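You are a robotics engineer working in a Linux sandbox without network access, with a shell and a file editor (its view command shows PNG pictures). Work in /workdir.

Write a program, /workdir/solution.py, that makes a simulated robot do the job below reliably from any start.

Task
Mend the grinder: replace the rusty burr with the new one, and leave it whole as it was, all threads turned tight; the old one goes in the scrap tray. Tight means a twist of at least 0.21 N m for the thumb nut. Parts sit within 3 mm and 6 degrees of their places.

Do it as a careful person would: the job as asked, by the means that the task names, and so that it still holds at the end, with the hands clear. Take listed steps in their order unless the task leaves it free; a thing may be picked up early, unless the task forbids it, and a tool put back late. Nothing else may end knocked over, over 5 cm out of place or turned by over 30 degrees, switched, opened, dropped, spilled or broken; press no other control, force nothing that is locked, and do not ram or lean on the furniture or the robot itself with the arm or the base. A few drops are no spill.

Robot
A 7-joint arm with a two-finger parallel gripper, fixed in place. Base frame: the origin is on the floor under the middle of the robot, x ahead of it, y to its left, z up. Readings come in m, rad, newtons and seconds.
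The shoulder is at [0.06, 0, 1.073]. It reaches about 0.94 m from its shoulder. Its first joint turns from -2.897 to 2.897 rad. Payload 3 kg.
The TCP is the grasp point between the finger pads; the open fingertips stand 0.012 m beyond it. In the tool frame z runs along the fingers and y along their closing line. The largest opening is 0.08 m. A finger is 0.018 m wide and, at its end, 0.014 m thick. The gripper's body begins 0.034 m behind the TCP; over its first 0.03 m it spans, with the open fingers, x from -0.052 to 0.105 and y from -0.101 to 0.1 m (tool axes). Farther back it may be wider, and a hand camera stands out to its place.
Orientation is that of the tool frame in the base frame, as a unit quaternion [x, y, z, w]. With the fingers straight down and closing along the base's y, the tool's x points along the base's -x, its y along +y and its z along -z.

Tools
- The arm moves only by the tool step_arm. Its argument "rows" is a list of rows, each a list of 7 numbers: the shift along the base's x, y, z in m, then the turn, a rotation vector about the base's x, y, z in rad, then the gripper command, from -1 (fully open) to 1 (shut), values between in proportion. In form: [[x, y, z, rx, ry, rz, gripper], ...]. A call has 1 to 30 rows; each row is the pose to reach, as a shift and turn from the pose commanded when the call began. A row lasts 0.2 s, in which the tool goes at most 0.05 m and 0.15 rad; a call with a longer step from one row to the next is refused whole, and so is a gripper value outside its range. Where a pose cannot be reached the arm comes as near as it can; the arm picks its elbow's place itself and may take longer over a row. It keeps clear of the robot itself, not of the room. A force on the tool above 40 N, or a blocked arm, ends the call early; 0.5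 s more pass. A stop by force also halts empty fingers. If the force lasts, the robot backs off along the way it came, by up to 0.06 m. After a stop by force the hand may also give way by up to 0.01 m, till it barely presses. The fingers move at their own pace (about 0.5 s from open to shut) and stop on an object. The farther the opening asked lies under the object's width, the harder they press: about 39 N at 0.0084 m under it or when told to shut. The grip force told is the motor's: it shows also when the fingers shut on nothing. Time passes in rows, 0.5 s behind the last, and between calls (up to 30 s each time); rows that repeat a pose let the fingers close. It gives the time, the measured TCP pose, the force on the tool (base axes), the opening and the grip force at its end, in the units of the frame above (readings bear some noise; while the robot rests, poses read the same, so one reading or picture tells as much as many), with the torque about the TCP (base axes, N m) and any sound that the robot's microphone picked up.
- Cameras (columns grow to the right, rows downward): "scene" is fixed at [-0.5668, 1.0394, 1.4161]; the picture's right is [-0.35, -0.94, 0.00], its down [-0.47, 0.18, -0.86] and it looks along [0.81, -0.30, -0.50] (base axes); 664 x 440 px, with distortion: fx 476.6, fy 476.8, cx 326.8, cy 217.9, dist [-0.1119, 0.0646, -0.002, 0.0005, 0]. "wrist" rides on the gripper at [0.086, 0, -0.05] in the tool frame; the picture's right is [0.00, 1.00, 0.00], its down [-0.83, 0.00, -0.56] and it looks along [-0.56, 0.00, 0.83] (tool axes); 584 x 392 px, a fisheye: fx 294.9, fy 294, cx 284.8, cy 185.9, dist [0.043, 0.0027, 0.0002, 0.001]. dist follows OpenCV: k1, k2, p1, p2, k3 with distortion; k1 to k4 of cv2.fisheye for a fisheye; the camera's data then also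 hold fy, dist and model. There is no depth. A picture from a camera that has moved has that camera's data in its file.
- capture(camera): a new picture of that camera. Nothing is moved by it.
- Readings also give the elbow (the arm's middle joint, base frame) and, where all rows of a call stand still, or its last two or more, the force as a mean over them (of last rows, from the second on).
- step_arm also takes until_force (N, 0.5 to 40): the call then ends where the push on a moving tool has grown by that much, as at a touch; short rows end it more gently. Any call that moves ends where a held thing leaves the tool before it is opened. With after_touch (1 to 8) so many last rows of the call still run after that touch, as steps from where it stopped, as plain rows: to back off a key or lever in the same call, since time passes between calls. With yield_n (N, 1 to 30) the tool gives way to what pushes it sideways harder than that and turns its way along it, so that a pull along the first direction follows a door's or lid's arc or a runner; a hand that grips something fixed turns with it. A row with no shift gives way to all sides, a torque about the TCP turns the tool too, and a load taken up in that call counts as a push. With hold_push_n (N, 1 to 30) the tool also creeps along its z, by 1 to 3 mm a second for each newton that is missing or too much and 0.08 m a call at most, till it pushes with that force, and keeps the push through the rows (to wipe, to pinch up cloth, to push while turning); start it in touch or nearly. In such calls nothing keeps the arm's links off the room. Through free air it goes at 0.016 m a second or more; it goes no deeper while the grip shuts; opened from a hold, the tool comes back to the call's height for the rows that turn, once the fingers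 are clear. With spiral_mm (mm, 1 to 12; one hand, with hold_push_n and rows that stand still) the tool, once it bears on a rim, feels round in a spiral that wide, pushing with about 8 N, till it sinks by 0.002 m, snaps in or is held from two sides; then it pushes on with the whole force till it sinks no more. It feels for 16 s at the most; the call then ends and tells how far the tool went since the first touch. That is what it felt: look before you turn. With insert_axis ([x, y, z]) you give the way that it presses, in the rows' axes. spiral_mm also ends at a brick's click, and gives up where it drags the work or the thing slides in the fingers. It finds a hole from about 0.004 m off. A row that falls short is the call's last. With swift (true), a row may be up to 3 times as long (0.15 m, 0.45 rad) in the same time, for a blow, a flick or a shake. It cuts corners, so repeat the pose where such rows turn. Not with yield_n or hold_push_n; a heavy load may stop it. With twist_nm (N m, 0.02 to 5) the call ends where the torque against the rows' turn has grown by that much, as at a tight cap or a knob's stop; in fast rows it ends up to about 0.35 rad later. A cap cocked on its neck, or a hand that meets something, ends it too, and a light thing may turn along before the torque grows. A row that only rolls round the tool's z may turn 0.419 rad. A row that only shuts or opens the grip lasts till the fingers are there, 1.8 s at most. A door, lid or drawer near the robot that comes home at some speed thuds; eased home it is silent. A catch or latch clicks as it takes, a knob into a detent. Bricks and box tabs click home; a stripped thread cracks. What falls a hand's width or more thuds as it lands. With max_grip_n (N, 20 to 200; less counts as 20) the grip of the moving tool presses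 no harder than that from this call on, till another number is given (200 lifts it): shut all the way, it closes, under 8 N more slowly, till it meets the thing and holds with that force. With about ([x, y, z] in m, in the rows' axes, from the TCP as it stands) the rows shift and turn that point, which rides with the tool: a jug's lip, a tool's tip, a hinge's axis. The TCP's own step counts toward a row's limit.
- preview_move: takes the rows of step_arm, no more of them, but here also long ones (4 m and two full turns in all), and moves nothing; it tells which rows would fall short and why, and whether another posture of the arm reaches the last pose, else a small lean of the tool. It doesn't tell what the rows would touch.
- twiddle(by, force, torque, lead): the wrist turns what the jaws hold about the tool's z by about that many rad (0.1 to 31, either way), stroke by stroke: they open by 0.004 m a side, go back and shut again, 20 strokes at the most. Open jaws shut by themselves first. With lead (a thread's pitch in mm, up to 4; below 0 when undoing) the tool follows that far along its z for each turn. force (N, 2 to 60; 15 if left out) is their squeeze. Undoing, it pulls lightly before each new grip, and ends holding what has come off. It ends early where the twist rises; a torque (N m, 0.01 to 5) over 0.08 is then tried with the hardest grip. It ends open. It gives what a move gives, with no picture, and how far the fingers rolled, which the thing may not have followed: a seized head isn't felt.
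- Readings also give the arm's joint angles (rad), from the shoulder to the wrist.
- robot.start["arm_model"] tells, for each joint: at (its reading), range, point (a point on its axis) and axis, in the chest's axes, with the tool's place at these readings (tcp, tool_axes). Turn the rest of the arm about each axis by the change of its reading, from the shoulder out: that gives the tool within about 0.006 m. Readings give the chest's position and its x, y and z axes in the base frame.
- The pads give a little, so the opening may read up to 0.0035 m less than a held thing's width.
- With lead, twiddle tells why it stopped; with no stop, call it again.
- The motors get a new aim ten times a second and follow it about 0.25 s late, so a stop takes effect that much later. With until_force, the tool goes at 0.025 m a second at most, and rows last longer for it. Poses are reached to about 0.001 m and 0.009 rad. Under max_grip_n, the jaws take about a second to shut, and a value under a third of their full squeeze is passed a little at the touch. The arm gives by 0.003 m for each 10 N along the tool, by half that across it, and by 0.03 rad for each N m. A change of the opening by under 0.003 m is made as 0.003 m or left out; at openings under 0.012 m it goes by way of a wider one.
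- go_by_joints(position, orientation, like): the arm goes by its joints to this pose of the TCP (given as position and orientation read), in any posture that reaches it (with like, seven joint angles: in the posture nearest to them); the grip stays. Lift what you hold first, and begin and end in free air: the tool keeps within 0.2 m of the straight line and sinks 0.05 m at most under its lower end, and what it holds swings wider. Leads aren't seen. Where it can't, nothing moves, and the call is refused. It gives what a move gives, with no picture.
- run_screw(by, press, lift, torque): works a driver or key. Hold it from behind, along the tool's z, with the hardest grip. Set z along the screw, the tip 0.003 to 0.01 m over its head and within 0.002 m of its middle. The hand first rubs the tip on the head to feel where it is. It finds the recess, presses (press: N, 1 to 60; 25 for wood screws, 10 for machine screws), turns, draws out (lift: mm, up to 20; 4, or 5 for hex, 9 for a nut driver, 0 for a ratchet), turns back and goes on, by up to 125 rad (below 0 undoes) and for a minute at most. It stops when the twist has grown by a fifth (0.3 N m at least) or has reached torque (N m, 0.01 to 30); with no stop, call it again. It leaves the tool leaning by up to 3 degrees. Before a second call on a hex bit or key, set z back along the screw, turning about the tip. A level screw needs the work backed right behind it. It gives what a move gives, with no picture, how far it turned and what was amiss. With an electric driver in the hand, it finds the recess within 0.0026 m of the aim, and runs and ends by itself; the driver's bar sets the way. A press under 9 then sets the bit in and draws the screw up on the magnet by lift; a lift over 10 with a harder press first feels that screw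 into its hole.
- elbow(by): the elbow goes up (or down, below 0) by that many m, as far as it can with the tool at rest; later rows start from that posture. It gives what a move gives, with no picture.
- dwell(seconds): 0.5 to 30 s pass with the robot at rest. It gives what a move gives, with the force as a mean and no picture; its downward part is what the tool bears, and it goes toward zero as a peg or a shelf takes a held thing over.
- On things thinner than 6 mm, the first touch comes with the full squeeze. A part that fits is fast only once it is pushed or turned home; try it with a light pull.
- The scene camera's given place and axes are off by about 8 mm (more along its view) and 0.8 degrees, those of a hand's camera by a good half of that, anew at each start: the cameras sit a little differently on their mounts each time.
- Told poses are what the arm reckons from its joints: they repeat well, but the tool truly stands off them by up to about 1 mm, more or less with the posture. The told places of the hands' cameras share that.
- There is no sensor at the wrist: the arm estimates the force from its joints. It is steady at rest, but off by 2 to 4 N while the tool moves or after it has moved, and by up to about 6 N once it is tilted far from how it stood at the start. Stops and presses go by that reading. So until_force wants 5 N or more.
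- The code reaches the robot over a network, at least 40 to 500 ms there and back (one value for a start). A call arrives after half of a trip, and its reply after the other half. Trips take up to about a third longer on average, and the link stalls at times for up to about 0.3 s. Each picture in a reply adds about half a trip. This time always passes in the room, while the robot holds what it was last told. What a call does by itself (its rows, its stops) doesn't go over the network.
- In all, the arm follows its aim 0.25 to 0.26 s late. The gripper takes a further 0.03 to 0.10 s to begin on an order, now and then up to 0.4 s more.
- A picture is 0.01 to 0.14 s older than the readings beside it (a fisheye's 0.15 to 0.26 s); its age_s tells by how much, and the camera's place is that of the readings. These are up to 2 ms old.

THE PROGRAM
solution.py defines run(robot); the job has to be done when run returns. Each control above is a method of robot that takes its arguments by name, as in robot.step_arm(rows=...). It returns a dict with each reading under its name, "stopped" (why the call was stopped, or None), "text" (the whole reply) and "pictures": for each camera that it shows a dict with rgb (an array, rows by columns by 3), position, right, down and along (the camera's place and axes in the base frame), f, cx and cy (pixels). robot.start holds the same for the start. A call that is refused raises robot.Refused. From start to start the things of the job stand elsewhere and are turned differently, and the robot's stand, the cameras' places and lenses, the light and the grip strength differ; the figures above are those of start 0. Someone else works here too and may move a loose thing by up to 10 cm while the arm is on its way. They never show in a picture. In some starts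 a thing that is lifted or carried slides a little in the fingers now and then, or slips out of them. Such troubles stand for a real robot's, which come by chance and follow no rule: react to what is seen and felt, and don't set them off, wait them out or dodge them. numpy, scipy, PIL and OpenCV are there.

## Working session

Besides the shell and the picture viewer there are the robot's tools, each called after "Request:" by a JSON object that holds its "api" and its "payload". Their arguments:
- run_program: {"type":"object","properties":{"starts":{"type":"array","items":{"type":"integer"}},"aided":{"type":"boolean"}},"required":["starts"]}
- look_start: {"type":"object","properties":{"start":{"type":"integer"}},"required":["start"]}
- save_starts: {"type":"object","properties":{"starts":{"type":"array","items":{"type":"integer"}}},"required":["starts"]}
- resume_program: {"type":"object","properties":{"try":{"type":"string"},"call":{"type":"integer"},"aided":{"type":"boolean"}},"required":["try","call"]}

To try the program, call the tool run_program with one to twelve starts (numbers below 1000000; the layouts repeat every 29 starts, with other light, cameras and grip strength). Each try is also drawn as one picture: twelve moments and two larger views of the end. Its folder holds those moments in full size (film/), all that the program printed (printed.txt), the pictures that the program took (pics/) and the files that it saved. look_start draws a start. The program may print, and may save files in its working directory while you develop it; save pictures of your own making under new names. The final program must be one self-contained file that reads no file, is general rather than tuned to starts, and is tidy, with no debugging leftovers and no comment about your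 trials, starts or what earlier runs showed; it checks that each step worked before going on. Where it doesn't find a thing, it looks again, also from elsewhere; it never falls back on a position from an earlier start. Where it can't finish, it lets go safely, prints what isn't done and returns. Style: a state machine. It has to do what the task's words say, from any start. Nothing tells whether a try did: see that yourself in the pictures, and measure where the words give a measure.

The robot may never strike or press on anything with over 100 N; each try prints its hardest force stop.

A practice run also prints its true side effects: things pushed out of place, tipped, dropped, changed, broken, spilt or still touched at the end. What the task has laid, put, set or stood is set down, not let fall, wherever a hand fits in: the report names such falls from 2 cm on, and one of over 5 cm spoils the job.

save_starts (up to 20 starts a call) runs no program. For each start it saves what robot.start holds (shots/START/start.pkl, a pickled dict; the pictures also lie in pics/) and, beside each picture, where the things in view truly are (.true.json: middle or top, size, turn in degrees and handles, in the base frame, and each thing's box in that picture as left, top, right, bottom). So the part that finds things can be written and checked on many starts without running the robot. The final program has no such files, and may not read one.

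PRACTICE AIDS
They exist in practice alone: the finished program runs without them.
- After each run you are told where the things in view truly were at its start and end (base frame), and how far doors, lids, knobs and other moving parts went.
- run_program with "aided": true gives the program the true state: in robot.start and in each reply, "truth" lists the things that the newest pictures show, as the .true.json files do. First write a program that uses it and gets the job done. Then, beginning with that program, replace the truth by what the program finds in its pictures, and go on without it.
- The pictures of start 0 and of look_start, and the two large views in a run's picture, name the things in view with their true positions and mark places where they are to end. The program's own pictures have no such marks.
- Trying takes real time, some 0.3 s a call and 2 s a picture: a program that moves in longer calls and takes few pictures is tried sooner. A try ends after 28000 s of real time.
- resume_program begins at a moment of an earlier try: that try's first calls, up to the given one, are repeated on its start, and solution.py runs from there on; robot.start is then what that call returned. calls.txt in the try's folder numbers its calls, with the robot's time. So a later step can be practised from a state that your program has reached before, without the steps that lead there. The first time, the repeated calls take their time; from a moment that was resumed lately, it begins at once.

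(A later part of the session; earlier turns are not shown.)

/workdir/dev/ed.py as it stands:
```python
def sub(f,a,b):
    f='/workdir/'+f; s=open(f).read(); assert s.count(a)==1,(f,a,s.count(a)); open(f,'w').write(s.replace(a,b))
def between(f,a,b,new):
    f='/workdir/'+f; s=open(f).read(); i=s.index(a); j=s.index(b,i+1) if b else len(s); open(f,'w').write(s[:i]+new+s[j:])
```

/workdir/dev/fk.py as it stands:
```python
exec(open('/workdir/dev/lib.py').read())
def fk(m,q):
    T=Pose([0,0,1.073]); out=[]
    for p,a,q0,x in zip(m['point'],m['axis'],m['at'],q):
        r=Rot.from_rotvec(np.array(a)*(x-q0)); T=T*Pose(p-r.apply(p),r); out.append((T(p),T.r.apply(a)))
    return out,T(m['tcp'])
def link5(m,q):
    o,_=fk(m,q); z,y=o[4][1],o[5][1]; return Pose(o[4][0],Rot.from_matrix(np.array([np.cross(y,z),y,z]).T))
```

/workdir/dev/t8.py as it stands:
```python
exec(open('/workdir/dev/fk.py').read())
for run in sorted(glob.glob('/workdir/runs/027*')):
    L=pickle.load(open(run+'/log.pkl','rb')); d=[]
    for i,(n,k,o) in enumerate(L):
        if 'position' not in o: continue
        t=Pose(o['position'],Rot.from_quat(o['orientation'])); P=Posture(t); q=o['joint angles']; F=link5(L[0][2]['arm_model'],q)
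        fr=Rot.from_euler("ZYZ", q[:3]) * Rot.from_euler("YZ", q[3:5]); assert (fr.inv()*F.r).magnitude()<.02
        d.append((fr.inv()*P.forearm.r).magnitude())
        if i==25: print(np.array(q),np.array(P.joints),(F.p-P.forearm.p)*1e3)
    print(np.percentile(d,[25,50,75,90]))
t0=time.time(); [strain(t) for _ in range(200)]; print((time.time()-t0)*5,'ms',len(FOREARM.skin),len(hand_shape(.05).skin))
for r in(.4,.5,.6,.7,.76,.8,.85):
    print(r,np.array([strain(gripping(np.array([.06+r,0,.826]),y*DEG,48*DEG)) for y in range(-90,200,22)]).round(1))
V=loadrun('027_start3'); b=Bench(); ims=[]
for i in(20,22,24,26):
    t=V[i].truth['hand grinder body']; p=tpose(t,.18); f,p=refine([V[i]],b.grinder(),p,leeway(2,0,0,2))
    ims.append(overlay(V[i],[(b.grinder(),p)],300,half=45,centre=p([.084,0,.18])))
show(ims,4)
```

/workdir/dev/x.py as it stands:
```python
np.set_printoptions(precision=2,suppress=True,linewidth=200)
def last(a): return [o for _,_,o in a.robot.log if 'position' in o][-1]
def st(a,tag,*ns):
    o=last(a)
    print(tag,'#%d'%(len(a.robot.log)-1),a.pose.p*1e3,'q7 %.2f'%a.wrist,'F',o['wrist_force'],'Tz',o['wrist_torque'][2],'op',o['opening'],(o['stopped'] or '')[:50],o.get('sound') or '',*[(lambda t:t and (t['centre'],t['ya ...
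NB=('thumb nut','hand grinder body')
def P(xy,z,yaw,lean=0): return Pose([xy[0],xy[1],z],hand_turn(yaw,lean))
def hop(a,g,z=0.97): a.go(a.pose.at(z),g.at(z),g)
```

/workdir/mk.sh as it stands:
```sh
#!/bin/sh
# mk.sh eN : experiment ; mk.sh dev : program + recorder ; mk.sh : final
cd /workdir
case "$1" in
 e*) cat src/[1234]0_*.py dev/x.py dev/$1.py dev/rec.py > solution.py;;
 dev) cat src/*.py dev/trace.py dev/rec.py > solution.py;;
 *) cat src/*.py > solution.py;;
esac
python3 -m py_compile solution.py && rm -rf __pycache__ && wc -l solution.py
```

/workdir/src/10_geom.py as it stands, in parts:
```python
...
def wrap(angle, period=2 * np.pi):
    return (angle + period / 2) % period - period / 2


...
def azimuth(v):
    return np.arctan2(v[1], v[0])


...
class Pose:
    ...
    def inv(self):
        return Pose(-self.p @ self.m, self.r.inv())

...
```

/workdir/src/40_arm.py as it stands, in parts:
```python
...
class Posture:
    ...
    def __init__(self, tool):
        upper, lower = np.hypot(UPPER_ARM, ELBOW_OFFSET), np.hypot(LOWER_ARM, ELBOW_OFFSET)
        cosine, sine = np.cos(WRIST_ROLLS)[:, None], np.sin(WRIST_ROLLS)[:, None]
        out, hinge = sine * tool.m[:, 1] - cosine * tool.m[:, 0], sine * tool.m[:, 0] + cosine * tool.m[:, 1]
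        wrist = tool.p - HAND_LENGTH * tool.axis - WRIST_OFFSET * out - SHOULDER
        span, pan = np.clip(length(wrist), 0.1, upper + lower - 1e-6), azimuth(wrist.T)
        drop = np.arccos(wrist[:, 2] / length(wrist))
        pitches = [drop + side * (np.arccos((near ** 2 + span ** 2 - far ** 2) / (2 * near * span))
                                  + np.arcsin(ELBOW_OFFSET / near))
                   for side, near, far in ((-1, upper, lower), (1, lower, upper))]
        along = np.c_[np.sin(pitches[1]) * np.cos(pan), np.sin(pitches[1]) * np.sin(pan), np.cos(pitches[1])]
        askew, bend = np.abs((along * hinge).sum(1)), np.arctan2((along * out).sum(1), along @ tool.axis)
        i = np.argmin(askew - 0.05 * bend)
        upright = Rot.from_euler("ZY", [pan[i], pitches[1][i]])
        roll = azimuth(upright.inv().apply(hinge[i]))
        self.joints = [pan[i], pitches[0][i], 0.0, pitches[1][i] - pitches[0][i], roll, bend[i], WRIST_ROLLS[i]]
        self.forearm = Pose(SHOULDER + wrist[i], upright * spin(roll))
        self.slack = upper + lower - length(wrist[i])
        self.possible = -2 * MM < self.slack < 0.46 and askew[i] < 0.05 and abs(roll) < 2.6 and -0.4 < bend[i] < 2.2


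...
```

```bash
cd /workdir && cat src/30_vision.py src/35_site.py
```

```text
# ------------------------------------------------------------------ vision

class Mount:
    """How a camera's true place differs from the told one: shift (3) and turn (3)."""

    def __init__(self):
        self.error = np.zeros(6)


class View:
    """A picture with its camera; hand lists the (shape, pose) pairs that ride in front of it."""

    def __init__(self, picture, mount, hand):
        self.rgb = np.asarray(picture["rgb"])[..., :3].astype(np.float32)
        axes = np.array([picture["right"], picture["down"], picture["along"]], float).T
        self.told = Pose(picture["position"], Rot.from_matrix(axes))
        self.focal = np.array([picture["f"], picture.get("fy", picture["f"])])
        self.centre = np.array([picture["cx"], picture["cy"]])
        self.dist = np.r_[picture.get("dist", []), np.zeros(5)]
        self.fisheye = picture.get("model") == "fisheye"
        self.mount, self.hand = mount, hand
        soft = cv2.GaussianBlur(self.rgb, (0, 0), 0.7)
        self.dx = cv2.Scharr(soft, cv2.CV_32F, 1, 0) / 32
        self.dy = cv2.Scharr(soft, cv2.CV_32F, 0, 1) / 32
        self.level = cv2.GaussianBlur(self.rgb.mean(2), (0, 0), 2.0)

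    def camera(self, change=0.0):
        return self.told.changed(self.mount.error + change)

    def project(self, points, change=0.0):
        q, k = self.camera(change).local(points), self.dist
        if self.fisheye:
            r = np.maximum(np.hypot(q[..., 0], q[..., 1]), 1e-9)
            t = np.arctan2(r, q[..., 2])
            s = t * t
            flat = q[..., :2] * (t * (1 + s * (k[0] + s * (k[1] + s * (k[2] + s * k[3])))) / r)[..., None]
        else:
            depth = np.maximum(q[..., 2], 1e-3)
            x, y = q[..., 0] / depth, q[..., 1] / depth
            s = np.minimum(x * x + y * y, 1.5)
            gain = 1 + s * (k[0] + s * (k[1] + s * k[4]))
            flat = np.stack([x * gain + 2 * k[2] * x * y + k[3] * (s + 2 * x * x),
                             y * gain + k[2] * (s + 2 * y * y) + 2 * k[3] * x * y], -1)
        return flat * self.focal + self.centre

    def shows(self, pixels, border=4):
        size = np.array(self.rgb.shape[1::-1])
        return ((pixels > border) & (pixels < size - 1 - border)).all(-1)

    def sees(self, point):
        pixel = self.project(point)
        return self.shows(pixel, 25) and self.clear[int(pixel[1]), int(pixel[0])]

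    def cover(self, things):
        """The pixels on which the (shape, pose) pairs appear."""
        mask = np.zeros(self.level.shape, np.uint8)
        for shape, pose in things:
            for cloud in shape.solids:
                points = pose(cloud)
                points = points[self.camera().local(points)[:, 2] > 0.015]
                if len(points):
                    cv2.fillConvexPoly(mask, cv2.convexHull(self.project(points).astype(np.int32)), 1)
        return mask > 0

    @cached_property
    def clear(self):
        """The pixels that the hand does not hide."""
        return ~grown(self.cover(self.hand), 14)

    @cached_property
    def colour(self):
        """Logarithms of red over green, of blue over green and of the brightness."""
        soft = cv2.GaussianBlur(self.rgb, (0, 0), 1.0) + 8
        return np.log(np.dstack([soft[..., 0] / soft[..., 1], soft[..., 2] / soft[..., 1], soft.mean(2)]))

    @cached_property
    def oddity(self):
        """How much each pixel differs from its wider surroundings."""
        around = cv2.medianBlur(self.rgb.astype(np.uint8), 61).astype(np.float32)
        return np.abs(np.log((cv2.GaussianBlur(self.rgb, (0, 0), 1.0) + 15) / (around + 15))).max(2)

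    def edge_points(self, shape, pose, others=()):
        """Visible outline points of a shape, with their pixels and normals."""
        camera = self.camera()
        points, tangents = shape.outline(pose.local(camera.p))
        world = pose(points)
        sight = camera.p - world
        far = length(sight)[:, None]
        steps = np.minimum(np.r_[2:70:2, 70:150:5] * MM, far - 0.025)
        rays = world[:, None] + (sight / far)[:, None] * steps[..., None]
        hidden = shape.contains(pose.local(rays), -0.4 * MM).any(1)
        for other, place in [*others, *self.hand]:
            hidden |= other.contains(place.local(rays), 0.8 * MM).any(1)
        pixels = self.project(world)
        way = self.project(pose(points + tangents * 1e-4)) - pixels
        normals = way[:, ::-1] * [1, -1] / np.maximum(length(way), 1e-9)[:, None]
        keep = ~hidden & self.shows(pixels)
        return points[keep], pixels[keep], normals[keep]

    def contrast(self, pixels, normals):
        """Strength of the edges across the normals; 1 is a faint edge."""
        across = (sample(self.dx, pixels) * normals[..., :1] + sample(self.dy, pixels) * normals[..., 1:])
        return length(across) / (1.5 + 0.035 * sample(self.level, pixels))

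    @cached_property
    def edge_maps(self):
        """For each of twelve directions, how surely an edge lies at or beside a pixel."""
        xx, xy, yy = ((a * b).sum(2) for a, b in ((self.dx, self.dx), (self.dx, self.dy), (self.dy, self.dy)))
        maps = []
        for angle in np.arange(12) * np.pi / 12:
            c, s = float(np.cos(angle)), float(np.sin(angle))
            power = np.maximum(c * c * xx + 2 * c * s * xy + s * s * yy, 0)
            strength = np.sqrt(power) / (1.5 + 0.035 * self.level)
            sure = np.clip((strength - 0.6) / (strength + 0.8), 0, 1) * (power / (xx + yy + 1e-3)) ** 4
            sure = 0.3 * sure + 0.7 * cv2.dilate(sure, np.ones((3, 3), np.uint8))
            sure[[0, -1]] = sure[:, [0, -1]] = 0
            maps.append(sure * 255)
        return np.array(maps, np.uint8)

    def nearest_edges(self, pixels, normals, reach):
        """Offset and strength of the best edge along each normal."""
        offsets = np.arange(-reach - 1, reach + 1.01, 0.5)
        profile = self.contrast(pixels[:, None] + normals[:, None] * offsets[:, None], normals[:, None])
        left, mid, right = profile[:, :-4], profile[:, 2:-2], profile[:, 4:]
        peak = (mid >= profile[:, 1:-3]) & (mid > profile[:, 3:-1])
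        worth = peak * np.sqrt(mid) * np.exp(-0.7 * (offsets[2:-2] / reach) ** 2)
        rows, best = np.arange(len(pixels)), worth.argmax(1)
        a, b, c = left[rows, best], mid[rows, best], right[rows, best]
        fine = np.clip(0.5 * (c - a) / np.maximum(2 * b - a - c, 1e-6), -0.6, 0.6)
        return offsets[2:-2][best] + fine, b * peak[rows, best]


def sample(image, pixels):
    grid = np.clip(pixels, -9, 9999).astype(np.float32)
    return cv2.remap(image, grid[..., 0], grid[..., 1], cv2.INTER_LINEAR, borderMode=cv2.BORDER_REPLICATE)


def grown(image, radius):
    disc = cv2.getStructuringElement(cv2.MORPH_ELLIPSE, (2 * radius + 1, 2 * radius + 1))
    return cv2.dilate(image.astype(np.float32), disc).astype(image.dtype)


def shrunk(mask, radius):
    return ~grown(~mask, radius)


def nearest_views(views, point, count):
    return sorted((view for view in views if view.sees(point)), key=lambda view: length(view.told.p - point))[:count]


def search(views, shape, guesses, span, others=(), keep=1):
    """Slide each guess sideways by up to span; give the best (score, pose) pairs."""
    found = []
    for guess in guesses:
        step = 2.0 * min(length(v.camera().p - guess.p) / v.focal[0] for v in views)
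        ticks = np.arange(-int(span / step), int(span / step) + 1) * step
        shifts = np.stack(np.meshgrid(ticks, ticks), -1).reshape(-1, 2).astype(np.float32)
        total, count = np.zeros(len(shifts)), 8
        for view in views:
            points, pixels, normals = view.edge_points(shape, guess, others)
            slope = np.array([view.project(guess(points) + d) - view.project(guess(points) - d)
                              for d in np.eye(3)[:2] * 5 * MM], np.float32) / (10 * MM)
            rows, columns = view.level.shape
            u = np.clip(shifts @ slope[..., 0] + (pixels[:, 0] + 0.5), 0, columns - 1).astype(int)
            v = np.clip(shifts @ slope[..., 1] + (pixels[:, 1] + 0.5), 0, rows - 1).astype(int)
            way = np.round(np.arctan2(normals[:, 1], normals[:, 0]) * 12 / np.pi).astype(int) % 12
            total += view.edge_maps[way, v, u].sum(1) / 255
            count += len(points)
        found.append((total.max() / count, guess.moved([*shifts[total.argmax()], 0])))
    return sorted(found, key=lambda pair: -pair[0])[:keep]


def match_edges(view, shape, pose, reach, others=()):
    """Pair outline points with edges: (points, pixels, normals, weights, offsets)."""
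    points, pixels, normals = view.edge_points(shape, pose, others)
    if len(points) == 0:
        return points, pixels, normals, np.zeros(0), np.zeros(0)
    offsets, strength = view.nearest_edges(pixels, normals, reach)
    return points, pixels + normals * offsets[:, None], normals, np.clip((strength - 0.6) / 0.9, 0, 1), offsets


def adjust(views, matches, base, state, slack, scale, pivot=0 * UP):
    """Robust least squares over a pose's change (6) and the camera mount's (6)."""
    def misses(x):
        pose = base.changed(x, pivot)
        return np.concatenate([((view.project(pose(m[0]), x[6:]) - m[1]) * m[2]).sum(1)
                               for view, m in zip(views, matches)])

    free = np.flatnonzero(slack)
    trust = np.concatenate([m[3] for m in matches])
    miss = misses(state)
    slopes = np.array([misses(state + 1e-5 * np.eye(12)[i]) - miss for i in free]).T / 1e-5 * slack[free]
    step = np.zeros(len(free))
    for width in (3 * scale, 2 * scale, scale, scale, scale):
        weight = 2 * trust / (1 + ((miss + slopes @ step) / width) ** 2) ** 2
        step = -np.linalg.solve(slopes.T * weight @ slopes + np.eye(len(free)),
                                slopes.T @ (weight * miss) + state[free] / slack[free])
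    state = state.copy()
    state[free] += step * slack[free]
    return state


def agreement(matches):
    """The share of the outline that lies on edges; a short outline counts for less."""
    return sum((m[3] * (np.abs(m[4]) < 0.9)).sum() for m in matches) / sum(len(m[3]) + 12 for m in matches)


def refine(views, shape, guess, slack, others=(), pivot=None, reaches=(4, 2.5, 1.5, 1.5)):
    """Fit a pose to the edges; slack is how far each of its six numbers may go.  Gives (agreement, pose)."""
    state, pose, slack = np.zeros(12), guess, np.r_[slack, np.zeros(6)]
    pivot = shape.middle if pivot is None else pivot
    for reach in reaches:
        matches = [match_edges(view, shape, pose, reach, others) for view in views]
        state = adjust(views, matches, guess, state, slack, reach / 2, pivot)
        pose = guess.changed(state, pivot)
    return agreement([match_edges(view, shape, pose, 1.5, others) for view in views]), pose


def best_fit(fits):
    return max([(0.0, None), *fits], key=lambda pair: pair[0])


def locate(views, shape, guesses, span, slack, others=(), keep=2):
    """Search round the guesses and refine: gives (agreement, pose)."""
    found = search(views, shape, guesses, span, others, keep) if views else []
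    return best_fit(refine(views, shape, pose, slack, others) for _, pose in found)


def calibrate(views, shape, guess, height_slack):
    """Find the camera's mount and a standing thing's pose together; gives (worst agreement, pose)."""
    mount, matches = views[0].mount, []
    for view in views:
        guesses = [guess.raised(dz * MM) for dz in range(-15, 16, 3)]
        _, pose = locate([view], shape, guesses, 30 * MM, leeway(9, 9, 1, 5))
        matches.append(match_edges(view, shape, pose, 1.5))
    slack = np.r_[leeway(20, height_slack / MM, 0, 9), leeway(8, 8, 1, 1)]
    state, pose = np.zeros(12), guess
    for scale in (20, 4, 1.5, 0.8, 0.8):
        mount.error = np.zeros(6)
        state = adjust(views, matches, guess, state, slack, scale)
        mount.error, pose = state[6:], guess.changed(state)
        if scale < 4:
            matches = [match_edges(view, shape, pose, 2.0) for view in views]
    return min(agreement([match]) for match in matches), pose


def leeway(sideways, upward, tilt, yaw):
    """The slack of a fit, from mm and degrees."""
    return np.array([sideways * MM, sideways * MM, upward * MM, tilt * DEG, tilt * DEG, yaw * DEG])


def spun(pose, angles):
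    """The pose turned about its own axis by each of these degrees."""
    return [pose * Pose(r=spin(angle * DEG)) for angle in angles]


# ------------------------------------------------------------------- table

CELL = 0.005
CELLS = 440
TICKS = (np.arange(CELLS) - CELLS / 2) * CELL
GRID = np.stack(np.meshgrid(TICKS, TICKS, [0.0]), -1)[:, :, 0]


def cells_of(points):
    return np.clip(np.round(points[..., :2] / CELL + CELLS / 2), 0, CELLS - 1).astype(np.int32)


def read_map(chart, points):
    cells = cells_of(points)
    return chart[cells[..., 1], cells[..., 0]]


def largest_patch(mask):
    labels, count = ndimage.label(mask)
    return labels == np.bincount(labels.ravel())[1:].argmax() + 1 if count else mask


def summits(chart, least, count):
    """The places of a map's highest local maxima."""
    peak = (chart >= grown(chart, 5)) & (chart > least)
    return list(GRID[peak][np.argsort(-chart[peak])[:count]])


def filled_hull(cells):
    return cv2.fillConvexPoly(np.zeros((CELLS, CELLS), np.uint8), cv2.convexHull(cells), 1) > 0


class Table:
    """Maps of the table top, laid out from pictures."""

    def __init__(self, views, level):
        self.level = level
        pixels = np.vstack([view.colour[view.clear][::7] for view in views])
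        grey = (length(pixels[:, :2]) < 0.3) & (np.abs(pixels[:, 2] - 4.8) < 0.55)
        if grey.sum() < 500:
            raise Trouble("the table is not in sight")
        self.colour = np.median(pixels[grey], 0)
        self.bare = self.laid(views, [self.shows(view, is_bare) for view in views], 0.0) > 0.3
        self.top = filled_hull(cells_of(GRID[grown(largest_patch(shrunk(self.bare, 4)), 3)]))
        covered = self.laid(views, [~self.shows(view, is_bare) for view in views], 0.0) > 0.7
        self.clutter = grown(shrunk(grown(covered & shrunk(self.top, 3), 2), 7), 5)

    def shows(self, view, test):
        """Apply a test to each pixel's colour, taken relative to the table's."""
        return test(*np.moveaxis(view.colour - self.colour, 2, 0))

    def laid(self, views, images, height, hidden=()):
        """The mean of the images, projected on a plane at that height over the top."""
        total, weight = np.zeros((CELLS, CELLS)), np.full((CELLS, CELLS), 1e-3)
        plane = GRID + UP * (self.level + height)
        for view, image in zip(views, images):
            pixels = view.project(plane)
            clear = view.clear & ~grown(view.cover(hidden), 3)
            share = view.shows(pixels) * sample(clear.astype(np.float32), pixels) / length(plane - view.camera().p) ** 3
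            total += share * sample(image.astype(np.float32), pixels)
            weight += share
        return (total / weight).astype(np.float32)

    def dark_places(self, views):
        """Where something as dark and as big as the grinder stands."""
        dark = self.laid(views, [self.shows(view, is_dark) for view in views], 0.05)
        return summits(cv2.GaussianBlur(dark * self.top, (0, 0), 6), 0.15, 4)

    def oblong(self, views, test, height):
        """The pose of the largest patch whose colour passes the test; x runs along its longer side."""
        chart = self.laid(views, [self.shows(view, test) for view in views], height)
        patch = largest_patch(shrunk((chart > 0.45) & self.top, 2))
        if patch.sum() < 40:
            return None
        corners = cv2.boxPoints(cv2.minAreaRect(GRID[patch][:, :2].astype(np.float32)))
        side = max(corners[1] - corners[0], corners[2] - corners[1], key=length)
        return Pose([*corners.mean(0), self.level], spin(np.arctan2(side[1], side[0])))

    def odd_places(self, views, known, count):
        """Where small things lie that are none of the known (shape, pose) pairs."""
        images = [np.clip(view.oddity - 0.2, 0, 1.2) ** 2 * ~(self.shows(view, is_bare) | self.shows(view, is_wood)
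                                                               | self.shows(view, is_red)) for view in views]
        within = shrunk(self.top, 2) & (length((GRID - SHOULDER)[..., :2]) < 0.88)
        return summits(cv2.GaussianBlur(self.laid(views, images, 0.028, known) * within, (0, 0), 1.4), 0.004, count)


def is_bare(red, blue, light):
    return (np.hypot(red, blue) < 0.15) & (light > -0.4) & (light < 0.45)


def is_dark(red, _, light):
    return (light < -0.4) & (red < 0.6)


def is_red(red, blue, _):
    return (red > 0.88) & (blue > -0.45)


def is_wood(red, blue, light):
    return (red > 0.05) & (red < 0.55) & (blue < -0.2) & (blue > -0.75) & (light > -0.15)


def is_brass(red, blue, _):
    return (red > 0.1) & (blue < -0.7)


def is_rust(red, blue, _):
    return (red > 0.4) & (red < 0.95) & (blue < -0.15) & (blue > -0.65)


def is_steel(red, blue, _):
    return (red < 0.45) & (blue > -0.7)
```

```bash
cd /workdir && python3 - <<'E'
import sys; sys.path.insert(0,'dev')
from ed import *
sub('src/40_arm.py',"roll = azimuth(upright.inv().apply(hinge[i]))","roll = wrap(azimuth(upright.inv().apply(hinge[i])) - np.pi / 2)")
sub('dev/x.py',"a.wrist","a.joints[6]")
E
python3 dev/t8.py; ./mk.sh e19
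```

```text
[ 1.24  0.6  -0.38  1.73 -1.1   0.17 -1.62] [ 0.93  0.57  0.    1.7  -1.36  0.31 -1.51] [-4.97 -3.36 -6.37]
[0.06 0.08 0.1  0.15]
[ 1.33  0.18 -0.27  2.25 -1.8   0.27 -1.02] [ 1.08  0.17  0.    2.25 -1.82  0.3  -1.03] [0.02 0.48 0.7 ]
[0.04 0.1  0.15 0.85]
[ 0.93  0.21  0.31  2.15 -1.6   0.36 -1.3 ] [ 1.22  0.2   0.    2.14 -1.56  0.31 -1.3 ] [-0.72 -0.18  0.36]
[0.17 0.3  0.35 0.8 ]
[ 0.05  0.06  0.82  2.41 -1.89  0.35 -0.98] [ 0.86  0.04  0.    2.41 -1.87  0.31 -0.97] [-0.38 -1.04 -0.95]
[0.19 0.36 1.96 2.09]
[ 1.05  0.25 -0.06  2.14 -1.72  0.29 -1.12] [ 0.99  0.25  0.    2.14 -1.73  0.3  -1.12] [ 0.22 -0.21  0.5 ]
[0.05 0.09 0.12 0.18]
[ 0.37  0.3  -0.38  2.1  -1.65  0.21 -1.13] [ 0.02  0.28  0.    2.1  -1.7   0.3  -1.15] [0.92 0.37 0.6 ]
[0.03 0.18 0.51 2.71]
0.18040180206298828 ms 3354 2204
0.4 [0.7 0.5 0.4 0.2 0.1 0.1 0.1 0.2 0.4 0.6 1.3 1.8 inf inf]
0.5 [0.7 0.5 0.4 0.3 0.1 0.1 0.1 0.2 0.4 0.6 0.7 1.  inf inf]
0.6 [0.6 0.5 0.4 0.6 0.9 0.6 0.1 0.2 0.4 0.5 0.7 1.3 inf inf]
0.7 [0.6 1.2 inf inf inf inf inf 1.2 0.4 0.5 0.7 1.4 inf inf]
0.76 [1.4 inf inf inf inf inf inf inf 1.3 0.5 0.6 1.4 2.6 inf]
0.8 [inf inf inf inf inf inf inf inf inf 1.  0.6 1.3 2.5 inf]
0.85 [inf inf inf inf inf inf inf inf inf inf 1.2 1.4 2.5 inf]
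736 solution.py
```

Request:
{"api": "resume_program", "payload": {"try": "027_start25", "call": 318, "aided": true}}

```text
start 25: the program ran to its end; ended at 823 s after 54 calls; force stops 0; side effects: none; picture: runs/029_start25/film.png
truly, at the start (base frame, m): hand grinder body middle [0.272, 0.659, 0.81], turned -37.0 degrees; new burr middle [0.131, 0.712, 0.735], turned 108.0 degrees; ring burr middle [0.272, 0.659, 0.82], turned -37.0 degrees; bean hopper middle [0.272, 0.659, 0.852], turned -37.0 degrees; grinder crank middle [0.306, 0.633, 0.895], turned -37.0 degrees; thumb nut middle [0.272, 0.659, 0.898], turned -37.0 degrees; mill scrap top [0.024, 0.775, 0.724], turned -39.0 degrees; grinder parts board middle [0.537, 0.541, 0.73], turned -18.0 degrees
truly, at the end (base frame, m): hand grinder body middle [0.271, 0.661, 0.81], turned -36.0 degrees; new burr middle [0.27, 0.661, 0.819], turned -119.0 degrees; ring burr middle [0.27, 0.662, 0.82], turned -35.0 degrees; bean hopper middle [0.27, 0.661, 0.852], turned -36.0 degrees; grinder crank middle [0.306, 0.634, 0.892], turned -36.0 degrees; thumb nut middle [0.271, 0.661, 0.903], turned -119.0 degrees; rusty burr middle [0.022, 0.772, 0.739], turned -4.0 degrees; mill scrap top [0.024, 0.775, 0.724], turned -39.0 degrees; scrap tray middle [0.024, 0.775, 0.734], turned -39.0 degrees; grinder parts board middle [0.537, 0.541, 0.73], turned -18.0 degrees
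start #2 [271.1 661.2 908.7] q7 -1.99 F [-1.7, 0.3, 1.1] Tz -0.04 op 0.0376   ([0.272, 0.659, 0.904], 26.0, 0) ([0.272, 0.659, 0.81], -37.0, 0) ([0.308, 0.632, 0.892], -37.0, 6)
roll 0 180 #4 [272.  660.4 907.1] q7 0.93 F [-2.6, -5.9, 0.5] Tz 0.03 op 0.0279   ([0.272, 0.66, 0.903], -151.0, 0) ([0.272, 0.659, 0.81], -36.0, 0) ([0.307, 0.633, 0.892], -36.0, 6)
roll 1 180 #8 [271.3 661.3 906.8] q7 0.92 F [-1.3, -0.4, -1.4] Tz -0.05 op 0.0279   ([0.271, 0.66, 0.903], 32.0, 0) ([0.271, 0.66, 0.81], -36.0, 0) ([0.307, 0.634, 0.892], -36.0, 6)
roll 2 123 #12 [271.1 661.5 906.5] q7 0.01 F [-3.4, -1.1, -0.6] Tz -0.05 op 0.0279 stopped in row 21: the torque grew by the amount a  ([0.271, 0.661, 0.903], -91.0, 0) ([0.271, 0.661, 0.81], -36.0, 0) ([0.306, 0.634, 0.892], -36.0, 6)
[-0.06, -0.09, -0.14, -0.17, -0.18, -0.15, -0.02, -0.05, -0.07, -0.05, 0.05, -0.07, -0.04, -0.01, -0.01, 0.05, -0.01, -0.11, -0.08, -0.18, -0.11, -0.02, 0.0, 0.02, -0.01, -0.11, -0.02, 0.02, 0.1, 0.05, 0.04, 0.03, 0.0, -0.07, -0.06, -0.05, -0.08] -0.08
end #51 [271.1 661.4 906.2] q7 0.47 F [0.6, -1.3, 0.4] Tz -0.08 op 0.0378   ([0.271, 0.661, 0.903], -119.0, 0) ([0.271, 0.661, 0.81], -36.0, 0) ([0.306, 0.634, 0.892], -36.0, 6)
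[0.387, 1.012, 1.323, 1.484, -0.988, 1.395, 0.789] True 820.2
e #53 [ 271.7  661.1 1000.4] q7 0.79 F [-2.3, -0.3, -0.3] Tz -0.06 op 0.0378  
[1.243, 0.503, 0.019, 1.55, -0.003, 1.075, 0.3] False 823.1
c #54 [ 272.1  660.7 1000.1] q7 0.30 F [-1.5, -1.1, -1.3] Tz 0.03 op 0.0378
```

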